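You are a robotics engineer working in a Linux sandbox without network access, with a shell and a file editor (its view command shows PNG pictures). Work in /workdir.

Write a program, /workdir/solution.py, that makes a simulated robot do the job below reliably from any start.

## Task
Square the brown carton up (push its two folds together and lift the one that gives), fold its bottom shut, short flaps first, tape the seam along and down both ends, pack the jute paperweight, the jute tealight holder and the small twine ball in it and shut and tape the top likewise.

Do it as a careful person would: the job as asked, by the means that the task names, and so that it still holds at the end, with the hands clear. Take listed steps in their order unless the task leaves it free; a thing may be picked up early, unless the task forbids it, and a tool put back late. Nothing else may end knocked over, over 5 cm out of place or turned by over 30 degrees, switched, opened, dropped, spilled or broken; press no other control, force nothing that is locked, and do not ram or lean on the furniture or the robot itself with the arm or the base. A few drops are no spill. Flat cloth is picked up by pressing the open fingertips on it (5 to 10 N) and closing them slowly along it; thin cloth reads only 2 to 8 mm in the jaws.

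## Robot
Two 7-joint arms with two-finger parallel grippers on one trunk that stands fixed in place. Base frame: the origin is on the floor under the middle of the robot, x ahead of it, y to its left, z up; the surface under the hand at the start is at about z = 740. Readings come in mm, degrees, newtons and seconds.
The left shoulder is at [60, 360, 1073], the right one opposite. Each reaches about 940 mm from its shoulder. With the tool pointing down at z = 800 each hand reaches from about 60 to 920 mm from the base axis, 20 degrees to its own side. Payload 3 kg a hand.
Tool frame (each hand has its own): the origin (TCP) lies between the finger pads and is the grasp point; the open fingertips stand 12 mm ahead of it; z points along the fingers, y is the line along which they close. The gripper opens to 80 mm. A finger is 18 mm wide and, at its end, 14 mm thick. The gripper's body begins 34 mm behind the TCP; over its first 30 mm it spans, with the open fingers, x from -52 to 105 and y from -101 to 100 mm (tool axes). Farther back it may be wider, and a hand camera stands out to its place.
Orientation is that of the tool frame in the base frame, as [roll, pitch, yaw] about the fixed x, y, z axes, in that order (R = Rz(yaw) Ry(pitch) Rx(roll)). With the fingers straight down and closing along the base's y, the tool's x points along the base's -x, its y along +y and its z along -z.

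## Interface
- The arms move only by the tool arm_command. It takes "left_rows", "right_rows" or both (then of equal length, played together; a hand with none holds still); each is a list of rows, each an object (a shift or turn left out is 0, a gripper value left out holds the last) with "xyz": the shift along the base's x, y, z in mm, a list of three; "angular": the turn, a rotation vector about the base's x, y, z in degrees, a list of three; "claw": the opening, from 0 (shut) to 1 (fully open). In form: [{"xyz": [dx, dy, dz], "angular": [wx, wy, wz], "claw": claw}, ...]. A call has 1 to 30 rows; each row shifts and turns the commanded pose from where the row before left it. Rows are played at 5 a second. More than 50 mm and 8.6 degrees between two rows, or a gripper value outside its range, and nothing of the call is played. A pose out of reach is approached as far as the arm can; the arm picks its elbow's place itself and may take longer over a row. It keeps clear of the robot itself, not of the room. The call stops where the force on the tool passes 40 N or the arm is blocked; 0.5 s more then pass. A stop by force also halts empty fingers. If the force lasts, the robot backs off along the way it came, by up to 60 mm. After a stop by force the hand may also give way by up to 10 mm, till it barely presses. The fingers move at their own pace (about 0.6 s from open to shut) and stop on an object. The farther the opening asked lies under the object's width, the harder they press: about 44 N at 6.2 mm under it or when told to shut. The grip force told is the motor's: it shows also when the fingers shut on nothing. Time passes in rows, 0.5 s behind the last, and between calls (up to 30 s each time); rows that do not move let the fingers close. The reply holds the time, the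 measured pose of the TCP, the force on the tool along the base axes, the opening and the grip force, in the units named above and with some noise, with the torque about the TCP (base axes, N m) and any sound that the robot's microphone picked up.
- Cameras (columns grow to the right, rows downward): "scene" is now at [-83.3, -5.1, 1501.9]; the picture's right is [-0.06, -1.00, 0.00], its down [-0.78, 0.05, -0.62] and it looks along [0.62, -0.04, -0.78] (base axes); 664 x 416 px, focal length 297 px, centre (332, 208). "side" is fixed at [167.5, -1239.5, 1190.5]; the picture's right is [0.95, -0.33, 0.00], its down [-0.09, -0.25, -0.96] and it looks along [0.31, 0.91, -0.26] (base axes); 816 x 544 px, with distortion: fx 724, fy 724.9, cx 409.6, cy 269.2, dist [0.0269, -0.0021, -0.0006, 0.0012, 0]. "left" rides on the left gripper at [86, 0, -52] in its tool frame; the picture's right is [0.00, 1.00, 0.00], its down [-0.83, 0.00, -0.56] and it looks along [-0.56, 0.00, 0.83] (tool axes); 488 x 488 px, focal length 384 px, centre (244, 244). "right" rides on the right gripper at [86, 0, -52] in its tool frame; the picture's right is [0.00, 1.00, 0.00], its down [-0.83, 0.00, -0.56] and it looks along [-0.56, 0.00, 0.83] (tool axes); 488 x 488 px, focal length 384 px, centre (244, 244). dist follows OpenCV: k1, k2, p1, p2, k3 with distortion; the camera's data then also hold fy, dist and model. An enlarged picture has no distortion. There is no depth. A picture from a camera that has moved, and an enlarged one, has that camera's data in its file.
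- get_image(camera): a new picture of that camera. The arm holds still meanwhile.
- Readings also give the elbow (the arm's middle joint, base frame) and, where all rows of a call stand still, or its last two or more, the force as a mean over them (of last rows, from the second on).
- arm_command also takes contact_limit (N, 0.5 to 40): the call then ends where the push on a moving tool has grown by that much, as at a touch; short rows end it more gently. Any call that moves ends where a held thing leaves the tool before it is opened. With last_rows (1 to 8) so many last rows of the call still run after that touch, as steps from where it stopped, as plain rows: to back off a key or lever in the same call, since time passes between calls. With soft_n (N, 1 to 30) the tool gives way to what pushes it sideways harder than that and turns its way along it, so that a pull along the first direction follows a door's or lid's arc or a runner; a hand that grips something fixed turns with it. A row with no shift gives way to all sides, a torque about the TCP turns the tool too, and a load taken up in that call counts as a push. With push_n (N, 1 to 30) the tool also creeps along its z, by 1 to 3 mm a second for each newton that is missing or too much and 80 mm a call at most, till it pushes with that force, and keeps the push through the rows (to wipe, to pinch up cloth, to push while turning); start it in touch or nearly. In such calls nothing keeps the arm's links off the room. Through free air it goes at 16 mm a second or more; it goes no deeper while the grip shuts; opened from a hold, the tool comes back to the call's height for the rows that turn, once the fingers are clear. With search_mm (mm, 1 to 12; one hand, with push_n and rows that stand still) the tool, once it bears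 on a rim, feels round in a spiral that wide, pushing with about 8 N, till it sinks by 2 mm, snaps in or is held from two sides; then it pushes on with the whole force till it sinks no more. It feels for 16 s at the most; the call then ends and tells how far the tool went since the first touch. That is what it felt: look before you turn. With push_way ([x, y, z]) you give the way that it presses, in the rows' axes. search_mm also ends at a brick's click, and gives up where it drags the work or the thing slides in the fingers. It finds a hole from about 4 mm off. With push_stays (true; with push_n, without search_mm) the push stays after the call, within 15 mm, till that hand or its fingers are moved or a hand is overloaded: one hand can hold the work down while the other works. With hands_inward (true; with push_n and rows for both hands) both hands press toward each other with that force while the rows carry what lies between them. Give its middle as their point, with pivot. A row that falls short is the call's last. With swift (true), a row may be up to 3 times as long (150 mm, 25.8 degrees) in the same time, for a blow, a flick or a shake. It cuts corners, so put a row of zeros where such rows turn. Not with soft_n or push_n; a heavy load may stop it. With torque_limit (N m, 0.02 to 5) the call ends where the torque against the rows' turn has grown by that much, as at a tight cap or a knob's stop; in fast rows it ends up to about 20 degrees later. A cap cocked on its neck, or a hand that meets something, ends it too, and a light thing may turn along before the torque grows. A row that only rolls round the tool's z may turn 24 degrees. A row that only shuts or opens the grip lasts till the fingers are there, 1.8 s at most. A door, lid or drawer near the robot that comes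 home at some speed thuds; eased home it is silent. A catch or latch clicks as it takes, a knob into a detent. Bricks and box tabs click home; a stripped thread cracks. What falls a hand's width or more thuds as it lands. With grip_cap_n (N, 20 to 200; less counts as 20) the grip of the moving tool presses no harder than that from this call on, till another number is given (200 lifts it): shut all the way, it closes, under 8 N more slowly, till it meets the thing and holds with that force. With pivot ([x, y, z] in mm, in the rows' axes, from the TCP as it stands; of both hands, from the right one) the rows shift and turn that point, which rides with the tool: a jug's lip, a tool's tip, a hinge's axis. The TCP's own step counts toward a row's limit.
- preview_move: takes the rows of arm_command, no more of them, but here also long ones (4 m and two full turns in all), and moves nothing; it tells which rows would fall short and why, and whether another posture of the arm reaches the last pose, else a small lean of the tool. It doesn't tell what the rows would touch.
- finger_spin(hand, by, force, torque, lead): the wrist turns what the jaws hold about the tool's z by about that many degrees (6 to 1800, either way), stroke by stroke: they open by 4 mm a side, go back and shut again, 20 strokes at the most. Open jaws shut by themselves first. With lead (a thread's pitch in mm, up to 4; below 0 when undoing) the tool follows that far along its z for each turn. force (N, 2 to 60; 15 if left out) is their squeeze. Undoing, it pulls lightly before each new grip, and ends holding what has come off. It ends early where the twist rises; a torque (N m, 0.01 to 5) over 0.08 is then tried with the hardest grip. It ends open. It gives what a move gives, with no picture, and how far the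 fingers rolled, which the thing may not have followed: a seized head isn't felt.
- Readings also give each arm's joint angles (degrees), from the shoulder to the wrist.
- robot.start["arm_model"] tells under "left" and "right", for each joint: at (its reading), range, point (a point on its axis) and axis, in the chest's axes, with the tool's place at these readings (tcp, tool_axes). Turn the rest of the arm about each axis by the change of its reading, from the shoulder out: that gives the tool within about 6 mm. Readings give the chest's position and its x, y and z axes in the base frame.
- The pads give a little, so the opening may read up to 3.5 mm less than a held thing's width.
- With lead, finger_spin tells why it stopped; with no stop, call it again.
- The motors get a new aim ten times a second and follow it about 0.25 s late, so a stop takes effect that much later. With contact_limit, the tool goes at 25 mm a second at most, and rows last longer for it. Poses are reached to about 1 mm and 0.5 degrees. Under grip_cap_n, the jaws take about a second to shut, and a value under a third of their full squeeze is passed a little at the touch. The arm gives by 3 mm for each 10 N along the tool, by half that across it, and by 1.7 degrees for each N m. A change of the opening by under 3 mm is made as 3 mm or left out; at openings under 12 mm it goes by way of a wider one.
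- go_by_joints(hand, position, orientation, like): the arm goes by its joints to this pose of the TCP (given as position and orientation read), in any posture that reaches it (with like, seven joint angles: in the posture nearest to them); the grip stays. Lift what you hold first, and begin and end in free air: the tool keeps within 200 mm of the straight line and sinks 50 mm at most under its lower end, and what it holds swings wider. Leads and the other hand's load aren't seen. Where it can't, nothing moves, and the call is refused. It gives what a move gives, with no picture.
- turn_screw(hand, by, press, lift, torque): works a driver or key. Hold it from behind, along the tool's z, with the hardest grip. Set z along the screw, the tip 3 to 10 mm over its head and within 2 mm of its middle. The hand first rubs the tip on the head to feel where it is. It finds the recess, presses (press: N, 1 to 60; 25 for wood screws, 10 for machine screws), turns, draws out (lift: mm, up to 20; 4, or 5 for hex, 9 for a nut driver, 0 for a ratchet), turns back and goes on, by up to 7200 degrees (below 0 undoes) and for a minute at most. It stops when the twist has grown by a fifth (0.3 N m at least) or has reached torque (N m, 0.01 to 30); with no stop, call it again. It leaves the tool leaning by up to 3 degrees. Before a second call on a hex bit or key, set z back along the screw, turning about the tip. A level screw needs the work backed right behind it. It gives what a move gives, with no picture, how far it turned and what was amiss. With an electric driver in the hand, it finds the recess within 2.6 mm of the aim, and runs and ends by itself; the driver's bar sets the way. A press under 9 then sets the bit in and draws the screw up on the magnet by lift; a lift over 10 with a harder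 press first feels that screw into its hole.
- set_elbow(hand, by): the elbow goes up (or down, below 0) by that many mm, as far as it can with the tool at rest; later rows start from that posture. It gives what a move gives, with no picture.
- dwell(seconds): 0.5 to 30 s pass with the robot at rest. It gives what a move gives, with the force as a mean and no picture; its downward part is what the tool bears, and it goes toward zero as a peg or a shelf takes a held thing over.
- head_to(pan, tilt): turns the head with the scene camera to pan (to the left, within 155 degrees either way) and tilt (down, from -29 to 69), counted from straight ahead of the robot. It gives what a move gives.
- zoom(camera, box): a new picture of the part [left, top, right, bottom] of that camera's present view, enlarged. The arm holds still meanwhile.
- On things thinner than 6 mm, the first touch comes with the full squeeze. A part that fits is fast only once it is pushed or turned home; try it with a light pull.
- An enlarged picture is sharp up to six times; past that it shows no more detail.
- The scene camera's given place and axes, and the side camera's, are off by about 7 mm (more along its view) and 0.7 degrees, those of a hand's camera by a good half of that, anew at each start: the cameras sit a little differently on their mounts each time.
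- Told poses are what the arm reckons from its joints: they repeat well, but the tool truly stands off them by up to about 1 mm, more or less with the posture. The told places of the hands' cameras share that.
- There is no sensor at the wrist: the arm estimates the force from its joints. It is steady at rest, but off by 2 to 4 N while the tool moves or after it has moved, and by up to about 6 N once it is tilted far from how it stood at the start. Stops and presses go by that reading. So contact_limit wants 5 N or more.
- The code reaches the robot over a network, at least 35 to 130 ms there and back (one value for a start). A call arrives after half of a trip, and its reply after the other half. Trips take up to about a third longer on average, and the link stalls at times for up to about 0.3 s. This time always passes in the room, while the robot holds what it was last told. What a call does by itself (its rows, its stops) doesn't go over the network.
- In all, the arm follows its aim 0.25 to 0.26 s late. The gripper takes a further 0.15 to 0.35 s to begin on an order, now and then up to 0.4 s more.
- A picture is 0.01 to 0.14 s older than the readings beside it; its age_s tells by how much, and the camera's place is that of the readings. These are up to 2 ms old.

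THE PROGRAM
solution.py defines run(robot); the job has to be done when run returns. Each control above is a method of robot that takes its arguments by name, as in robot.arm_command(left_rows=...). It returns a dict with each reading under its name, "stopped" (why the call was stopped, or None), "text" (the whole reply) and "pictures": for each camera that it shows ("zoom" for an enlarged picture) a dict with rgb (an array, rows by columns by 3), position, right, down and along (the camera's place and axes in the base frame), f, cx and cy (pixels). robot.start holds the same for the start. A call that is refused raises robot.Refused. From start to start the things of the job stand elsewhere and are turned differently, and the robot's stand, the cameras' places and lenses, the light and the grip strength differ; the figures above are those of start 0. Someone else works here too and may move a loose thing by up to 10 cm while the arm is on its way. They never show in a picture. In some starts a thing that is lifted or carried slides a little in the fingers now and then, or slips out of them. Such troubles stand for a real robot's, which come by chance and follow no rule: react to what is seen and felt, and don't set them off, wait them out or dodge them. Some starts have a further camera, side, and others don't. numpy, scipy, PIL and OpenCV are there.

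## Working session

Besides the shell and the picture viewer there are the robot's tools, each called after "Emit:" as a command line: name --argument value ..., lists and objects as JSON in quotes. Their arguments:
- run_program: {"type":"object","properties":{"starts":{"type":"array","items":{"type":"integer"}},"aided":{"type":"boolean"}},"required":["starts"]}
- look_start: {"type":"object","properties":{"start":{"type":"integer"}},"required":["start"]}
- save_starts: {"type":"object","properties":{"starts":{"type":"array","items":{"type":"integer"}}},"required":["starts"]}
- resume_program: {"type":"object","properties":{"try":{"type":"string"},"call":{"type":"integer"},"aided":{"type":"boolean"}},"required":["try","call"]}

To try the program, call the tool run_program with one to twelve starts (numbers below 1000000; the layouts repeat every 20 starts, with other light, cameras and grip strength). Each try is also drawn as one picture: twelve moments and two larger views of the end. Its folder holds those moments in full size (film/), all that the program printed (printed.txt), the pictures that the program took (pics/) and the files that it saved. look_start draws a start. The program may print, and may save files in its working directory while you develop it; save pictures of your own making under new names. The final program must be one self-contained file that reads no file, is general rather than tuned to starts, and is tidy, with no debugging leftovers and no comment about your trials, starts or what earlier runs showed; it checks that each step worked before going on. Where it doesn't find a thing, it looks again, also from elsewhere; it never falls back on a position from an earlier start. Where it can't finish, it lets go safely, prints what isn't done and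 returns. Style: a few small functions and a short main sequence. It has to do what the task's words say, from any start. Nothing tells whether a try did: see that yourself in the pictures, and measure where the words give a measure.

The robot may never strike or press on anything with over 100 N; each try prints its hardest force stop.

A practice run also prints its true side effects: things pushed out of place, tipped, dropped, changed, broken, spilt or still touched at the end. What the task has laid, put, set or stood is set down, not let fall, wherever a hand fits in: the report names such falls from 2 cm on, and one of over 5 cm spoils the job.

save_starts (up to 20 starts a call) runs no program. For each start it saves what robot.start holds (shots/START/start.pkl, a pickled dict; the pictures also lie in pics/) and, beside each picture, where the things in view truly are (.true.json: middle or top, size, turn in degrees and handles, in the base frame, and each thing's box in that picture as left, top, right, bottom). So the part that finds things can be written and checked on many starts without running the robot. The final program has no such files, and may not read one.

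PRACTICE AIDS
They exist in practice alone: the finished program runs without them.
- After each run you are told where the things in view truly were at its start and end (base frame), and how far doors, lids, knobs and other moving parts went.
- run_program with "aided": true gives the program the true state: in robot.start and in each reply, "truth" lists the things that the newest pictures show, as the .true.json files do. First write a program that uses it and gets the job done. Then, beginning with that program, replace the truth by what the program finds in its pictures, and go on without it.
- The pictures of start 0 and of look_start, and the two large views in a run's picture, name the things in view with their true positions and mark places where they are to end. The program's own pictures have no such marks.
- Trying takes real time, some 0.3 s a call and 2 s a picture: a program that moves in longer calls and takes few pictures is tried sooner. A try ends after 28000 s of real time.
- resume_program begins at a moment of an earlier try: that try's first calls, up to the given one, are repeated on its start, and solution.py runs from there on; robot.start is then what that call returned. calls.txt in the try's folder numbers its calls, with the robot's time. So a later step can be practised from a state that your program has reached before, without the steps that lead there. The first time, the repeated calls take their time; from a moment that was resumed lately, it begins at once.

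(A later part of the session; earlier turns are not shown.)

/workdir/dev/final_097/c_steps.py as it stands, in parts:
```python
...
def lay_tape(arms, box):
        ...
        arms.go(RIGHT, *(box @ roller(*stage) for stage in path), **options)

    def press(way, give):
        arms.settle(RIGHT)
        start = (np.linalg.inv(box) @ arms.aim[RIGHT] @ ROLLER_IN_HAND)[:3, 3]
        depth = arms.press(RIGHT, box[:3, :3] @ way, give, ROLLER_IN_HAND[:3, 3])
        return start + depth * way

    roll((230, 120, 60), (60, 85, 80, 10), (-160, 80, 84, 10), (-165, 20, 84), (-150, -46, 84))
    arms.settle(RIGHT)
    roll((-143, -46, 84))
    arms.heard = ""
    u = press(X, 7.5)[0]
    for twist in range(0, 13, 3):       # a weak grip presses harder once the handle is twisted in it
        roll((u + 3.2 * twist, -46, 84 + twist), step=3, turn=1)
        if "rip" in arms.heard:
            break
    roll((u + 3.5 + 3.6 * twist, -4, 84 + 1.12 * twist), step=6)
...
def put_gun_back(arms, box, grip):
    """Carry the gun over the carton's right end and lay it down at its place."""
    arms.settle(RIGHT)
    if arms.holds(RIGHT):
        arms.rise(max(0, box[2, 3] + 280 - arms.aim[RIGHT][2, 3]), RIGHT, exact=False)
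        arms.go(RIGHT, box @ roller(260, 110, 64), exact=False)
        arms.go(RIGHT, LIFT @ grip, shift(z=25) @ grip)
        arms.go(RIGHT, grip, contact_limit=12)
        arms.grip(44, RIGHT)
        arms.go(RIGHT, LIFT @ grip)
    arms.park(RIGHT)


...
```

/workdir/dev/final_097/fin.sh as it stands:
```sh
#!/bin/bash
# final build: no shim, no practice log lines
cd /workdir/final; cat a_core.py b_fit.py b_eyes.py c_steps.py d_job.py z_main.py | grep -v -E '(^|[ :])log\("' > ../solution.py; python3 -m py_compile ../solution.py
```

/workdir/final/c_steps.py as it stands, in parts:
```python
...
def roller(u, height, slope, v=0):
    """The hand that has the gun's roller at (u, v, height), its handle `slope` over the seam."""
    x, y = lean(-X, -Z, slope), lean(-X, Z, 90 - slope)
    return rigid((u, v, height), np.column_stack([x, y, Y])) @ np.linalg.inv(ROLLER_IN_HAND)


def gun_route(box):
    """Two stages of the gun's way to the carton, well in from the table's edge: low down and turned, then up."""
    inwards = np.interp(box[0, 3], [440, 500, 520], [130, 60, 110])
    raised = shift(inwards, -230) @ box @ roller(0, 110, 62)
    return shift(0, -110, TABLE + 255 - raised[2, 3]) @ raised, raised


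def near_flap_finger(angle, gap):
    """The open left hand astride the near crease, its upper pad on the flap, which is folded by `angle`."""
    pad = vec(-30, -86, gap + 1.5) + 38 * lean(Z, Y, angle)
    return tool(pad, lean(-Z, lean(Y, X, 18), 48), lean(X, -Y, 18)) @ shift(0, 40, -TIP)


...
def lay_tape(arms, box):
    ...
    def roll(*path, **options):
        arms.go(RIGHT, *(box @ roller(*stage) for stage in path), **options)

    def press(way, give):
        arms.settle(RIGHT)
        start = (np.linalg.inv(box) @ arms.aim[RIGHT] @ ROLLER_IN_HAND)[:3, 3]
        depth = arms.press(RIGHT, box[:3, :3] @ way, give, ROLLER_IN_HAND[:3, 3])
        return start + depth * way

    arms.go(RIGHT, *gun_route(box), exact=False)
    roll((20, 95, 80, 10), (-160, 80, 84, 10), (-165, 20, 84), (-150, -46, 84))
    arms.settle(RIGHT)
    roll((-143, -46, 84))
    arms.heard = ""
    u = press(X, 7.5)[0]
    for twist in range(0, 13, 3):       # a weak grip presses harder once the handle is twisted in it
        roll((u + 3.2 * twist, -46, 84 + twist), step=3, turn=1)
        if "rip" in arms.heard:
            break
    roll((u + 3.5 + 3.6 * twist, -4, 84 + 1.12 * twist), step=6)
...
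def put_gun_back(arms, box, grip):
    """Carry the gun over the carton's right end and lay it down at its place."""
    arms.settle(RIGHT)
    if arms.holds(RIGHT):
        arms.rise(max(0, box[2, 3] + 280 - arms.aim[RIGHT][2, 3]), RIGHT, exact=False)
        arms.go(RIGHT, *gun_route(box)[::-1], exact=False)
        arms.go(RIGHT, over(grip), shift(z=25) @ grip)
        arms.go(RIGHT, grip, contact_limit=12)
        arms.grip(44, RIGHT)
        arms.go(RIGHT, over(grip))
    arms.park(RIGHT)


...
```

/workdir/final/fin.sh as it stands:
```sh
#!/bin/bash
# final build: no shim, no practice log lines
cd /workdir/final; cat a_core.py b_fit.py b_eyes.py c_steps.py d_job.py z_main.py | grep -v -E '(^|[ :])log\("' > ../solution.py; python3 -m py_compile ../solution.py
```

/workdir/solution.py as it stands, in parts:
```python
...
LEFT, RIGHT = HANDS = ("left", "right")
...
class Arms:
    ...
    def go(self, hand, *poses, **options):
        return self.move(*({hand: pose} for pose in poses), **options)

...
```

```bash
cd /workdir; cat final/b_fit.py final/b_eyes.py
```

```text
# ---------------------------------------------------------------- outlines in pictures

def hue(*weights):
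    """What makes a thing stand out from its ground, as weights on log red, green and blue."""
    return lambda logs: logs @ np.float32(weights)


RED, GREEN, BROWN, GREY = hue(3, -3, 0), hue(-2, 3, -1), hue(4, 0, -4), hue(-4, 0, 4)
WOOD, LIT_WOOD, ORANGE = hue(8, -12, 4), hue(9.3, -12, 4), hue(0, 4, -4)
LIGHT, DARK, PINK = hue(1, 4, -2), hue(-1, -4, 2), hue(4, -6, 2)


def card(logs):
    """Yellower than the table, but not as orange as the roll of tape."""
    return hue(-4, 12, -8)(logs) - 2 * np.maximum(0, BROWN(logs) - 4.5)


def prism(corners, bottom, top):
    return np.array([(x, y, z) for z in (bottom, top) for x, y in corners], float)


def block(length, width, bottom, top, x=0, y=0):
    return prism([(x + a * length / 2, y + b * width / 2) for a in (-1, 1) for b in (-1, 1)], bottom, top)


def drum(radius, bottom, top, x=0, y=0):
    return prism([(x, y) + radius * lean(X, Y, angle)[:2] for angle in range(0, 360, 20)], bottom, top)


class Shape:
    """Convex parts whose corners lie at `fixed` plus an arm that turns from `start` to `towards`.

    Parts of another tint are a shape of their own, `rest`.
    """

    def __init__(self, name, tint, *fixed, start=0, towards=0, good_fit=0.33, rest=None):
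        self.name, self.tint, self.good_fit, self.rest = name, tint, good_fit, rest
        self.fixed, self.start, self.towards = np.vstack(fixed), start, towards
        self.parts = np.split(np.arange(len(self.fixed)), np.cumsum([len(part) for part in fixed])[:-1])

    def corners(self, states):
        """The corners in the base frame for each state (x, y, z, yaw, angle of the arms)."""
        local = self.fixed + lean(self.start, self.towards, states[:, 4, None, None])
        return local @ Rotation.from_euler("z", states[:, 3:4], degrees=True).inv().as_matrix() + states[:, None, :3]


class View:
    """A picture, with its camera put right by `offset` along the camera's own axes."""

    def __init__(self, picture, offset=(0, 0, 0)):
        self.axes = vec(picture["right"], picture["down"], picture["along"])
        self.eye = picture["position"] + vec(*offset) @ self.axes
        self.focal, self.centre = picture["f"], vec(picture["cx"], picture["cy"]) - 0.5
        self.rgb = np.float32(picture["rgb"])

    def project(self, points):
        local = (points - self.eye) @ self.axes.T
        return local[..., :2] / np.maximum(local[..., 2:], 1) * self.focal + self.centre

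    def tinted(self, tint, blur):
        return cv2.GaussianBlur(tint(np.log(self.rgb + 6)), (0, 0), blur)

    @staticmethod
    def sample(image, pixels):
        return cv2.remap(image, np.float32(pixels), None, cv2.INTER_LINEAR, borderValue=np.nan)

    def contrast(self, shape, states, reach):
        """For each state, how well its outline parts the shape's tint from the ground, from -1 to 1."""
        pixels = self.project(shape.corners(states))
        hulls = [part[cv2.convexHull(np.float32(pixels[0, part]), returnPoints=False)[:, 0]] for part in shape.parts]
        starts, ends = np.concatenate(hulls), np.concatenate([np.roll(hull, -1) for hull in hulls])
        lengths = np.linalg.norm(pixels[0, ends] - pixels[0, starts], axis=1)
        spots = np.interp(np.arange(0.5, 160) / 160 * lengths.sum(), np.r_[0, lengths.cumsum()], range(len(starts) + 1))
        edge = spots.astype(int)
        runs = pixels[:, ends[edge]] - pixels[:, starts[edge]]
        points = pixels[:, starts[edge]] + runs * (spots - edge)[:, None]
        inward = runs[..., ::-1] * (-reach, reach) / (np.linalg.norm(runs, axis=2, keepdims=True) + 1e-6)
        image = self.tinted(shape.tint, reach / 2)
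        steps = self.sample(image, points + inward) - self.sample(image, points - inward)
        outer = [all(cv2.pointPolygonTest(np.float32(pixels[0, hull]), point, True) < 1 for hull in hulls)
                 for point in points[0]]
        scores = np.nan_to_num(np.tanh(steps[:, outer])).mean(axis=1)
        return (scores + self.contrast(shape.rest, states, reach)) / 2 if shape.rest else scores

    def fit(self, shape, guess, spread):
        """The state within `spread` of the guess whose outline fits best, and how well it does."""
        random, guess, spread = np.random.default_rng(0), vec(*guess), vec(*spread)
        size = np.ptp(shape.fixed, axis=0)[:2].max()
        reach = min(spread[0] / 5, size / 6, 20) * self.focal / np.linalg.norm(guess[:3] - self.eye)
        states = guess + random.uniform(-1, 1, (15000, 5)) * spread * np.repeat([0, 0.25, 1], [1, 2999, 12000])[:, None]
        for turn in range(20):
            scores = self.contrast(shape, states, max(2.0, reach * 0.75 ** turn))
            best = states[np.argsort(-scores)[:40]]
            base, plus, minus = best[random.integers(40, size=(3, 600))]
            states = np.vstack([best, np.clip(base + 0.8 * (plus - minus), guess - spread, guess + spread)])
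        return best[0], scores.max()


def lying_tube(name):
    """The carton on a long wall, flat or opened; its arms are the short walls."""
    walls = np.repeat([0, SHORT + 1], 4)[:, None]
    return Shape(name, card, block(LONG + 1, WALL + 2 * FLAP, 0, 7), start=walls * X, towards=walls * Z)


def open_tube(rim):
    """The standing carton with its upper flaps up; its arms are the short walls."""
    walls = np.tile([-FLANK, FLANK], 4)[:, None]
    return Shape("open carton", card, block(2 * END, 0, TABLE - rim, FLAP - 1), start=walls * X, towards=walls * Y)


def folded_box(rim):
    """The standing carton with its upper short flaps folded in; its arms are the long flaps."""
    sides = np.repeat([0, 0, 0, -1, 0, 1], 4)[:, None]
    return Shape("folded carton", card, block(2 * END, 2 * FLANK, TABLE - rim, 1),
                 *(block(LONG, 3, 0, 0, y=87 * side) for side in (-1, 1)),
                 start=FLAP * abs(sides) * Z, towards=-FLAP * sides * Y)


def gun_on_edge(pitch, height):
    """The gun standing with its nose down by `pitch`; the origin lies `height` under the middle of its roll."""
    stand = shift(z=height) @ spin(Y, pitch) @ spin(X, 90) @ shift(-76.7, -27)
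    tape = (carried(stand, part) for part in (drum(53, -24, 24, 76.7, 27), drum(13, -24, 24, *ROLLER[:2])))
    return Shape("tape gun", RED, carried(stand, HANDLE), good_fit=0.45, rest=Shape("tape", ORANGE, *tape))


FLAT, LYING = lying_tube("flat carton"), lying_tube("opened carton")
HANDLE = block(128, 22, -14, 14, -50)
GUN = Shape("tape gun", RED, HANDLE, drum(37, 27, 27, 76.7, 27), good_fit=0.45)
OVERTURNED = Shape("tape gun", RED, HANDLE, drum(10, 20, 20, 24, -54) * (3.2, 1, 1), good_fit=0.45)
ON_EDGE = (gun_on_edge(-6, 29), gun_on_edge(132, 22))
BOARD = Shape("board", GREY, block(150, 300, 0, 9))
PAPERWEIGHT = Shape("jute paperweight", LIGHT, block(100, 54, 14, 32), rest=Shape("flower", PINK, drum(16, 33, 33)))
HOLDER = Shape("jute tealight holder", DARK, drum(21.5, 40, 40), rest=Shape("rim", LIGHT, drum(27.5, 12, 40)))
BALL = Shape("small twine ball", GREEN, np.vstack([drum(27, 15, 27), drum(17, 3, 39)]), good_fit=0.24)


# ---------------------------------------------------------------- finding things

HAND_CAMERA = rigid((86, 0, -52), np.column_stack([Y, lean(-X, -Z, 34), lean(Z, -X, 34)]))
# The table that carton and hands need: half widths (second row) by the distance ahead of or behind the middle.
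FLAT_ROOM = [85, 95, 145, 160], [252, 227, 227, -300]
WORK_ROOM = [35, 45, 95, 150, 160], [240, 152, 130, 45, -300]


def state_of(pose, angle=0):
    return vec(*pose[:3, 3], yaw_of(pose), angle)


def top_of(shape, state):
    corners = shape.corners(state[None])[0]
    return vec(*(corners.min(axis=0) + corners.max(axis=0))[:2] / 2, corners[:, 2].max())


class Eyes:
    """Finds things with the cameras, and keeps where they were last seen or put."""

    def __init__(self, arms):
        self.arms, self.offsets = arms, {camera: (0, 0, 0) for camera in HANDS + ("scene",)}
        self.carton = self.gun_home = self.board = self.flat_place = self.work = None
        self.angle, self.flaps, self.things = 2, None, {}

    def view(self, camera):
        return View(self.arms.call("get_image", camera=camera)["pictures"][camera], self.offsets[camera])

    def look(self, hand, target, distance, tilt=12, bearing=0):
        """A hand's picture of a point, from the robot's side of it or `bearing` degrees left of that.

        What is too far off for this `tilt` is seen more from the side.
        """
        self.arms.park(*set(HANDS) - {hand})
        back = lean(-X, Y, bearing)
        for slant in range(tilt, tilt + 25, 3):
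            up, down = lean(Z, back, slant), lean(-back, Z, slant)
            camera = rigid(target + distance * up, np.column_stack([np.cross(up, down), down, -up]))
            pose = camera @ np.linalg.inv(HAND_CAMERA)
            if np.linalg.norm(carried(pose, WRIST) - SHOULDER[hand]) < REACH:
                break
        if slant > tilt: log("   slant", hand, tilt, slant)
        self.arms.go(hand, pose, jaws=80, exact=False)
        self.arms.settle(hand)
        return self.view(hand)

    def search(self, shape, guess, turn, bend=0):
        """Look for a thing all round a guess with the head's camera."""
        for pan in (0, 25, -25):
            self.arms.call("head_to", pan=pan, tilt=52)
            state, score = self.view("scene").fit(shape, guess, (280, 280, 0, turn, bend))
            if score > shape.good_fit:
                return state
        raise Trouble(f"the {shape.name} was not found")

    def find(self, hand, shape, pose, angle=0, turn=25, bend=0, **viewpoint):
        """The pose and the angle of a thing, from a hand's picture that has it in the middle."""
        guess = state_of(pose, angle)
        for _ in range(4):
            view = self.look(hand, top_of(shape, guess), **viewpoint)
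            state, score = view.fit(shape, guess, (110, 110, 5, turn, bend))
            state[2] = guess[2]
            if score < shape.good_fit:
                self.arms.park(hand)
                state = self.search(shape, guess, turn, bend)
            elif np.linalg.norm(state[:2] - guess[:2]) < 35:
                return place(*state[:4]), state[4]
            guess = state
        raise Trouble(f"the {shape.name} could not be made out")

    def calibrate(self, hand, shape, pose, angle=0):
        """Learn how a hand's camera sits on its mount from three views of a thing of known height."""
        guess, self.offsets[hand] = state_of(pose, angle), (0, 0, 0)
        views = [self.look(hand, top_of(shape, guess), 400, bearing=bearing) for bearing in (-45, 0, 45)]
        seen = np.concatenate([view.fit(shape, guess, (45, 45, 18, 8, 0))[0][:3] - guess[2] * Z for view in views])
        effects = np.vstack([np.column_stack([-view.axes.T, X, Y]) for view in views])
        answer, _, _, strengths = np.linalg.lstsq(effects, seen, rcond=None)
        log("   strengths", strengths * 10)
        require(strengths.min() > 0.3, f"the {hand} camera's views were too much alike")
        require(abs(effects @ answer - seen).max() < 4, f"the {hand} camera's views did not agree")
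        self.offsets[hand] = answer[:3]
        self.arms.park(hand)
        return place(*answer[3:], *guess[2:4])

    def survey(self):
        """Find the carton, the gun and the board, and choose the places to work at."""
        self.arms.park(*HANDS)
        self.carton, self.gun_home, board = (place(*self.search(shape, guess, turn)[:4]) for shape, guess, turn in (
            (FLAT, (560, -120, TABLE, -90, 2), 45), (GUN, (520, -570, GUN_HEIGHT, 0, 0), 45),
            (BOARD, (580, 230, TABLE, 0, 0), 90)))
        self.board = self.calibrate(LEFT, BOARD, board)
        self.board = self.find(LEFT, BOARD, self.board, distance=400)[0]
        self.arms.park(LEFT)
        self.carton = self.calibrate(RIGHT, FLAT, self.carton, 2)
        self.things = dict.fromkeys((PAPERWEIGHT, HOLDER, BALL), self.board @ shift(z=9))
        self.gun_home = self.gun()[0]
        middle = (self.carton @ shift(85))[:3, 3]
        edge = self.table_edge(middle)
        x = max(385, edge + np.interp(edge, [420, 500], [80, 62]))
        y = np.interp(x, [400, 500, 505], [-170, -230, -150])
        self.work = place(x, self.free_spot(x, y, WORK_ROOM)[0], TABLE, -90)
        nearest = max(edge + 45, 375)
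        choices = np.arange(nearest, max(nearest + 1, min(middle[0] - 25, 460)), 5)
        x = max(choices, key=lambda x: min(self.free_spot(x, 0, FLAT_ROOM)[1], 10) + x / 10)
        self.flat_place = place(x, self.free_spot(x, middle[1], FLAT_ROOM)[0], TABLE, -90) @ shift(-85)

    def table_edge(self, middle):
        """The x of the table's near edge, where the wood begins on both sides of the flat carton."""
        view = self.look(RIGHT, middle - 100 * X, 480)
        grid = middle + np.array([[(x, y, 0) for y in np.r_[-300:-210:3, 212:300:3]] for x in range(-350, -40, 2)])
        ahead, behind = view.project(grid + 4 * X), view.project(grid - 4 * X)
        wood, lit = view.tinted(WOOD, 1.5), view.tinted(LIT_WOOD, 1.5)
        steps = np.minimum(view.sample(lit, ahead) - view.sample(lit, behind),
                           view.sample(wood, ahead) - view.sample(wood, view.project(middle[None, None] + 30 * Y)))
        steps = np.nan_to_num(np.tanh(steps)).mean(axis=1)
        require(steps.max() > 0.2, "the table's edge was not found")
        return grid[steps.argmax(), 0, 0]

    def free_spot(self, x, y, room):
        """The y nearest to the one given that leaves the room between gun and board, and the play there."""
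        corners = BOARD.fixed[[0, 1, 3, 2]]
        board = carried(self.board, np.vstack(np.linspace(corners, np.roll(corners, 1, axis=0), 60)))
        gun = carried(self.gun_home, [*drum(53, 0, 0, 76.7, 27), *np.linspace((-116, 11, 0), (194, -13, 0), 30)])
        right = max(gun[:, 1] + np.interp(abs(gun[:, 0] - x) - 20, *room))
        left = min(board[:, 1] - np.interp(abs(board[:, 0] - x), *room))
        middle = (left + right) / 2
        return np.clip(y, min(right, middle), max(left, middle)), left - right

    def flat(self):
        self.carton = self.find(RIGHT, FLAT, self.carton, 2, distance=420)[0]
        return self.carton

    def lying(self):
        self.carton, self.angle = self.find(LEFT, LYING, shift(z=TABLE - self.carton[2, 3]) @ self.carton, self.angle,
                                            bend=80, distance=380, tilt=30, bearing=60)
        return self.carton

    def open_box(self, hand=LEFT, bend=0):
        self.carton, self.angle = self.find(hand, open_tube(self.carton[2, 3]), self.carton, self.angle,
                                            bend=bend, distance=320)
        return self.carton

    def shut_box(self):
        self.carton, self.flaps = self.find(LEFT, folded_box(self.carton[2, 3]), place(*self.carton[:3, 3], -120),
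                                            self.flaps, turn=70, bend=30, distance=340)
        return self.carton

    def tape_on(self, box, spots):
        """Whether these spots of the carton's right half, and their twins on the left, differ from the card beside."""
        contrasts = []
        for hand in HANDS:
            view = self.look(hand, carried(box, 60 * SIDE[hand] * X), 300, 42, -80 * SIDE[hand])
            logs, points = view.tinted(lambda logs: logs, 2), np.array([spots]) * (SIDE[hand], 1, 1)
            near, left, right, far = (view.sample(logs, view.project(carried(box, points + v * Y)))[0]
                                      for v in (-42, -8, 8, 42))
            contrasts += list(np.linalg.norm(left + right - near - far, axis=1) / 2)
        self.arms.park(RIGHT)
        log("   tape", (100 * np.array(contrasts)).astype(int))
        return not np.any(np.array(contrasts) < 0.22)

    def gun(self):
        """The gun's pose, and the shape that it shows: GUN as it is needed, else OVERTURNED or one ON_EDGE."""
        for leftwards in (0, 220, 440):
            guess = state_of(shift(y=leftwards) @ self.gun_home)
            for distance in (540, 460, 400):
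                view = self.look(RIGHT, top_of(GUN, guess), distance)
                fits = [(*view.fit(shape, guess, (distance / 2, distance / 2, 0, 180, 0)), shape)
                        for shape in (GUN, OVERTURNED, *ON_EDGE)]
                guess, score, shape = max(fits, key=lambda fit: fit[1])
                if score > 0.8:
                    break
            if score > shape.good_fit:
                return self.find(RIGHT, shape, place(*guess[:4]), distance=330)[0], shape
        raise Trouble("the tape gun was not found")

    def thing(self, shape):
        """Where a thing to be packed is, facing away from the left shoulder as far as its shape lets it."""
        spot = self.things[shape][:3, 3]
        bearing = np.degrees(np.arctan2(*(spot - SHOULDER[LEFT])[1::-1]))
        pose = self.find(LEFT, shape, place(*spot, bearing), turn=90 * (shape is PAPERWEIGHT), distance=280, tilt=20)[0]
        pose[2, 3] = TABLE + 9 * np.all(abs((np.linalg.inv(self.board) @ pose)[:2, 3]) < (80, 155))
        self.things[shape] = pose
        return pose
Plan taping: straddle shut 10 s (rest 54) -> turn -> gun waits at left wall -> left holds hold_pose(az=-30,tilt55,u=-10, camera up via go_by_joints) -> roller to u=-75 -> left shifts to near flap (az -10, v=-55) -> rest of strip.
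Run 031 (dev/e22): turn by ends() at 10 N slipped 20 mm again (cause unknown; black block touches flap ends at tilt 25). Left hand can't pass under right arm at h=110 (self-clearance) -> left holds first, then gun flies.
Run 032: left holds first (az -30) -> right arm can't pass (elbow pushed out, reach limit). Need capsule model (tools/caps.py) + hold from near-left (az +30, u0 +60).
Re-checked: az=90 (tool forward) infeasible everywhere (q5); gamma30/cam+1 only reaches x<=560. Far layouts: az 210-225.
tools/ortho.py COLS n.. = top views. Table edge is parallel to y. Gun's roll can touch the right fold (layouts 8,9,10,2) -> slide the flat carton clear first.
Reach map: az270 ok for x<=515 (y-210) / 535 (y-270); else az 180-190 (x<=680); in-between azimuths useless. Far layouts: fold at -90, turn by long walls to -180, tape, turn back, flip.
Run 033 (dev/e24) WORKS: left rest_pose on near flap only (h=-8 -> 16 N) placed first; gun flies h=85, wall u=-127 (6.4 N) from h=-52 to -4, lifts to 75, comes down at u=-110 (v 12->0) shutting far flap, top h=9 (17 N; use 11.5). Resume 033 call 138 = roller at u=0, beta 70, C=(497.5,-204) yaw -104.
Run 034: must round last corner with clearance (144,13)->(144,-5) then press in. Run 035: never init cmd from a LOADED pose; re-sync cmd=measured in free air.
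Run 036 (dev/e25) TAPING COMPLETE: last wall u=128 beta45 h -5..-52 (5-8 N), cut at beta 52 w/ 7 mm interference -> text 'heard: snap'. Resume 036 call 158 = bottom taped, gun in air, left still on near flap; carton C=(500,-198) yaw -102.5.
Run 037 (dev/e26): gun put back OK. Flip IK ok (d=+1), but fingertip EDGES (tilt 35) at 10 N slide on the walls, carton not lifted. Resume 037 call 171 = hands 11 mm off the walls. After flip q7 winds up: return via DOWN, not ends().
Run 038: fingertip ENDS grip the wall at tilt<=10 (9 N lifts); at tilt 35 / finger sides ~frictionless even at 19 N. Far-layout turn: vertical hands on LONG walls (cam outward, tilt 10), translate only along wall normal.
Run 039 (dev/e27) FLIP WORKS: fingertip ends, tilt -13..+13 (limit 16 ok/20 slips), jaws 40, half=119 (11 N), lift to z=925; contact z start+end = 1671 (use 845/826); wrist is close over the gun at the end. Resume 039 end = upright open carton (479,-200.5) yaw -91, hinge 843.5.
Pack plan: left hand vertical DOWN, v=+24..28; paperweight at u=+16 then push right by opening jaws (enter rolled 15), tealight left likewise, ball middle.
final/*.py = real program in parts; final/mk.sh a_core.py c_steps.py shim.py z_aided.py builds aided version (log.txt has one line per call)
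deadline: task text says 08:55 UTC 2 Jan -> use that
## context after 073
074 sweep 11/12 (46 failed: left wrist near right shoulder at carton y=-287 -> hold point shifted left). look() slants when out of reach; calibrate checks singular values; first wall +3.5 mm inward.
log lines to strip for final: "slant", "strengths", "tape" in b_eyes.py
089: resume of 088_start96 diverged at call ~140 (replay not faithful; cause unknown). New: grip_on/draw_clear/5 attempts, turn_over descent at 129 (untested)
090: planting test (z_exp) failed: jute things beside carton not found; start113 = REAL failure in square_up (2 force stops)
091: square_up retry reworked (push_left in stand_up), jute models by brightness; z_exp = abort + plant test
093: square_up retry = press flat again (6/6 recovered); draw_clear to 108; grip slants (least,10,30). dev/final_093. Starts used also 103,108
094 (123-134) 11/12: 132 weak grip 19.7 tape not stuck on first wall -> twist loop till 'rip' (095 ok); 128 hold too light -> press firm
096 (135-142,145,148,150,152) 12/12; sources dev/final_096
final build: final/fin.sh (strips log lines)
- 098 sweep 12/12 (aided). 099/100: resumes of 097_206 (neighbour-aware holds) and 097_205 (far drag) OK. z_exp3.py = drop the gun on purpose.
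```

```bash
cd /workdir; cp final/c_steps.py dev/c_steps_route103.py; python3 - <<'E'
import re
p='final/c_steps.py'; s=open(p).read()
a=s.index('def gun_route(box):'); b=s.index('def near_flap_finger')
s=s[:a]+s[b:]
old='''    arms.go(RIGHT, *gun_route(box), exact=False)
    roll((20, 95, 80, 10), (-160, 80, 84, 10), (-165, 20, 84), (-150, -46, 84))
'''
new='''    roll((230, 120, 60), (60, 85, 80, 10), (-160, 80, 84, 10), (-165, 20, 84), (-150, -46, 84))
'''
assert old in s; s=s.replace(old,new)
old='''        arms.go(RIGHT, *gun_route(box)[::-1], exact=False)
'''
new='''        arms.go(RIGHT, box @ roller(260, 110, 64), exact=False)
'''
assert old in s; s=s.replace(old,new)
open(p,'w').write(s)
E
final/fin.sh; grep -n 'log(' solution.py; wc -l solution.py; python3 -m pyflakes solution.py 2>/dev/null; mkdir -p dev/final_104; cp final/*.py solution.py dev/final_104/; awk 'length>120' solution.py | wc -l
```

```text
288:        return cv2.GaussianBlur(tint(np.log(self.rgb + 6)), (0, 0), blur)
1165 solution.py
0
```

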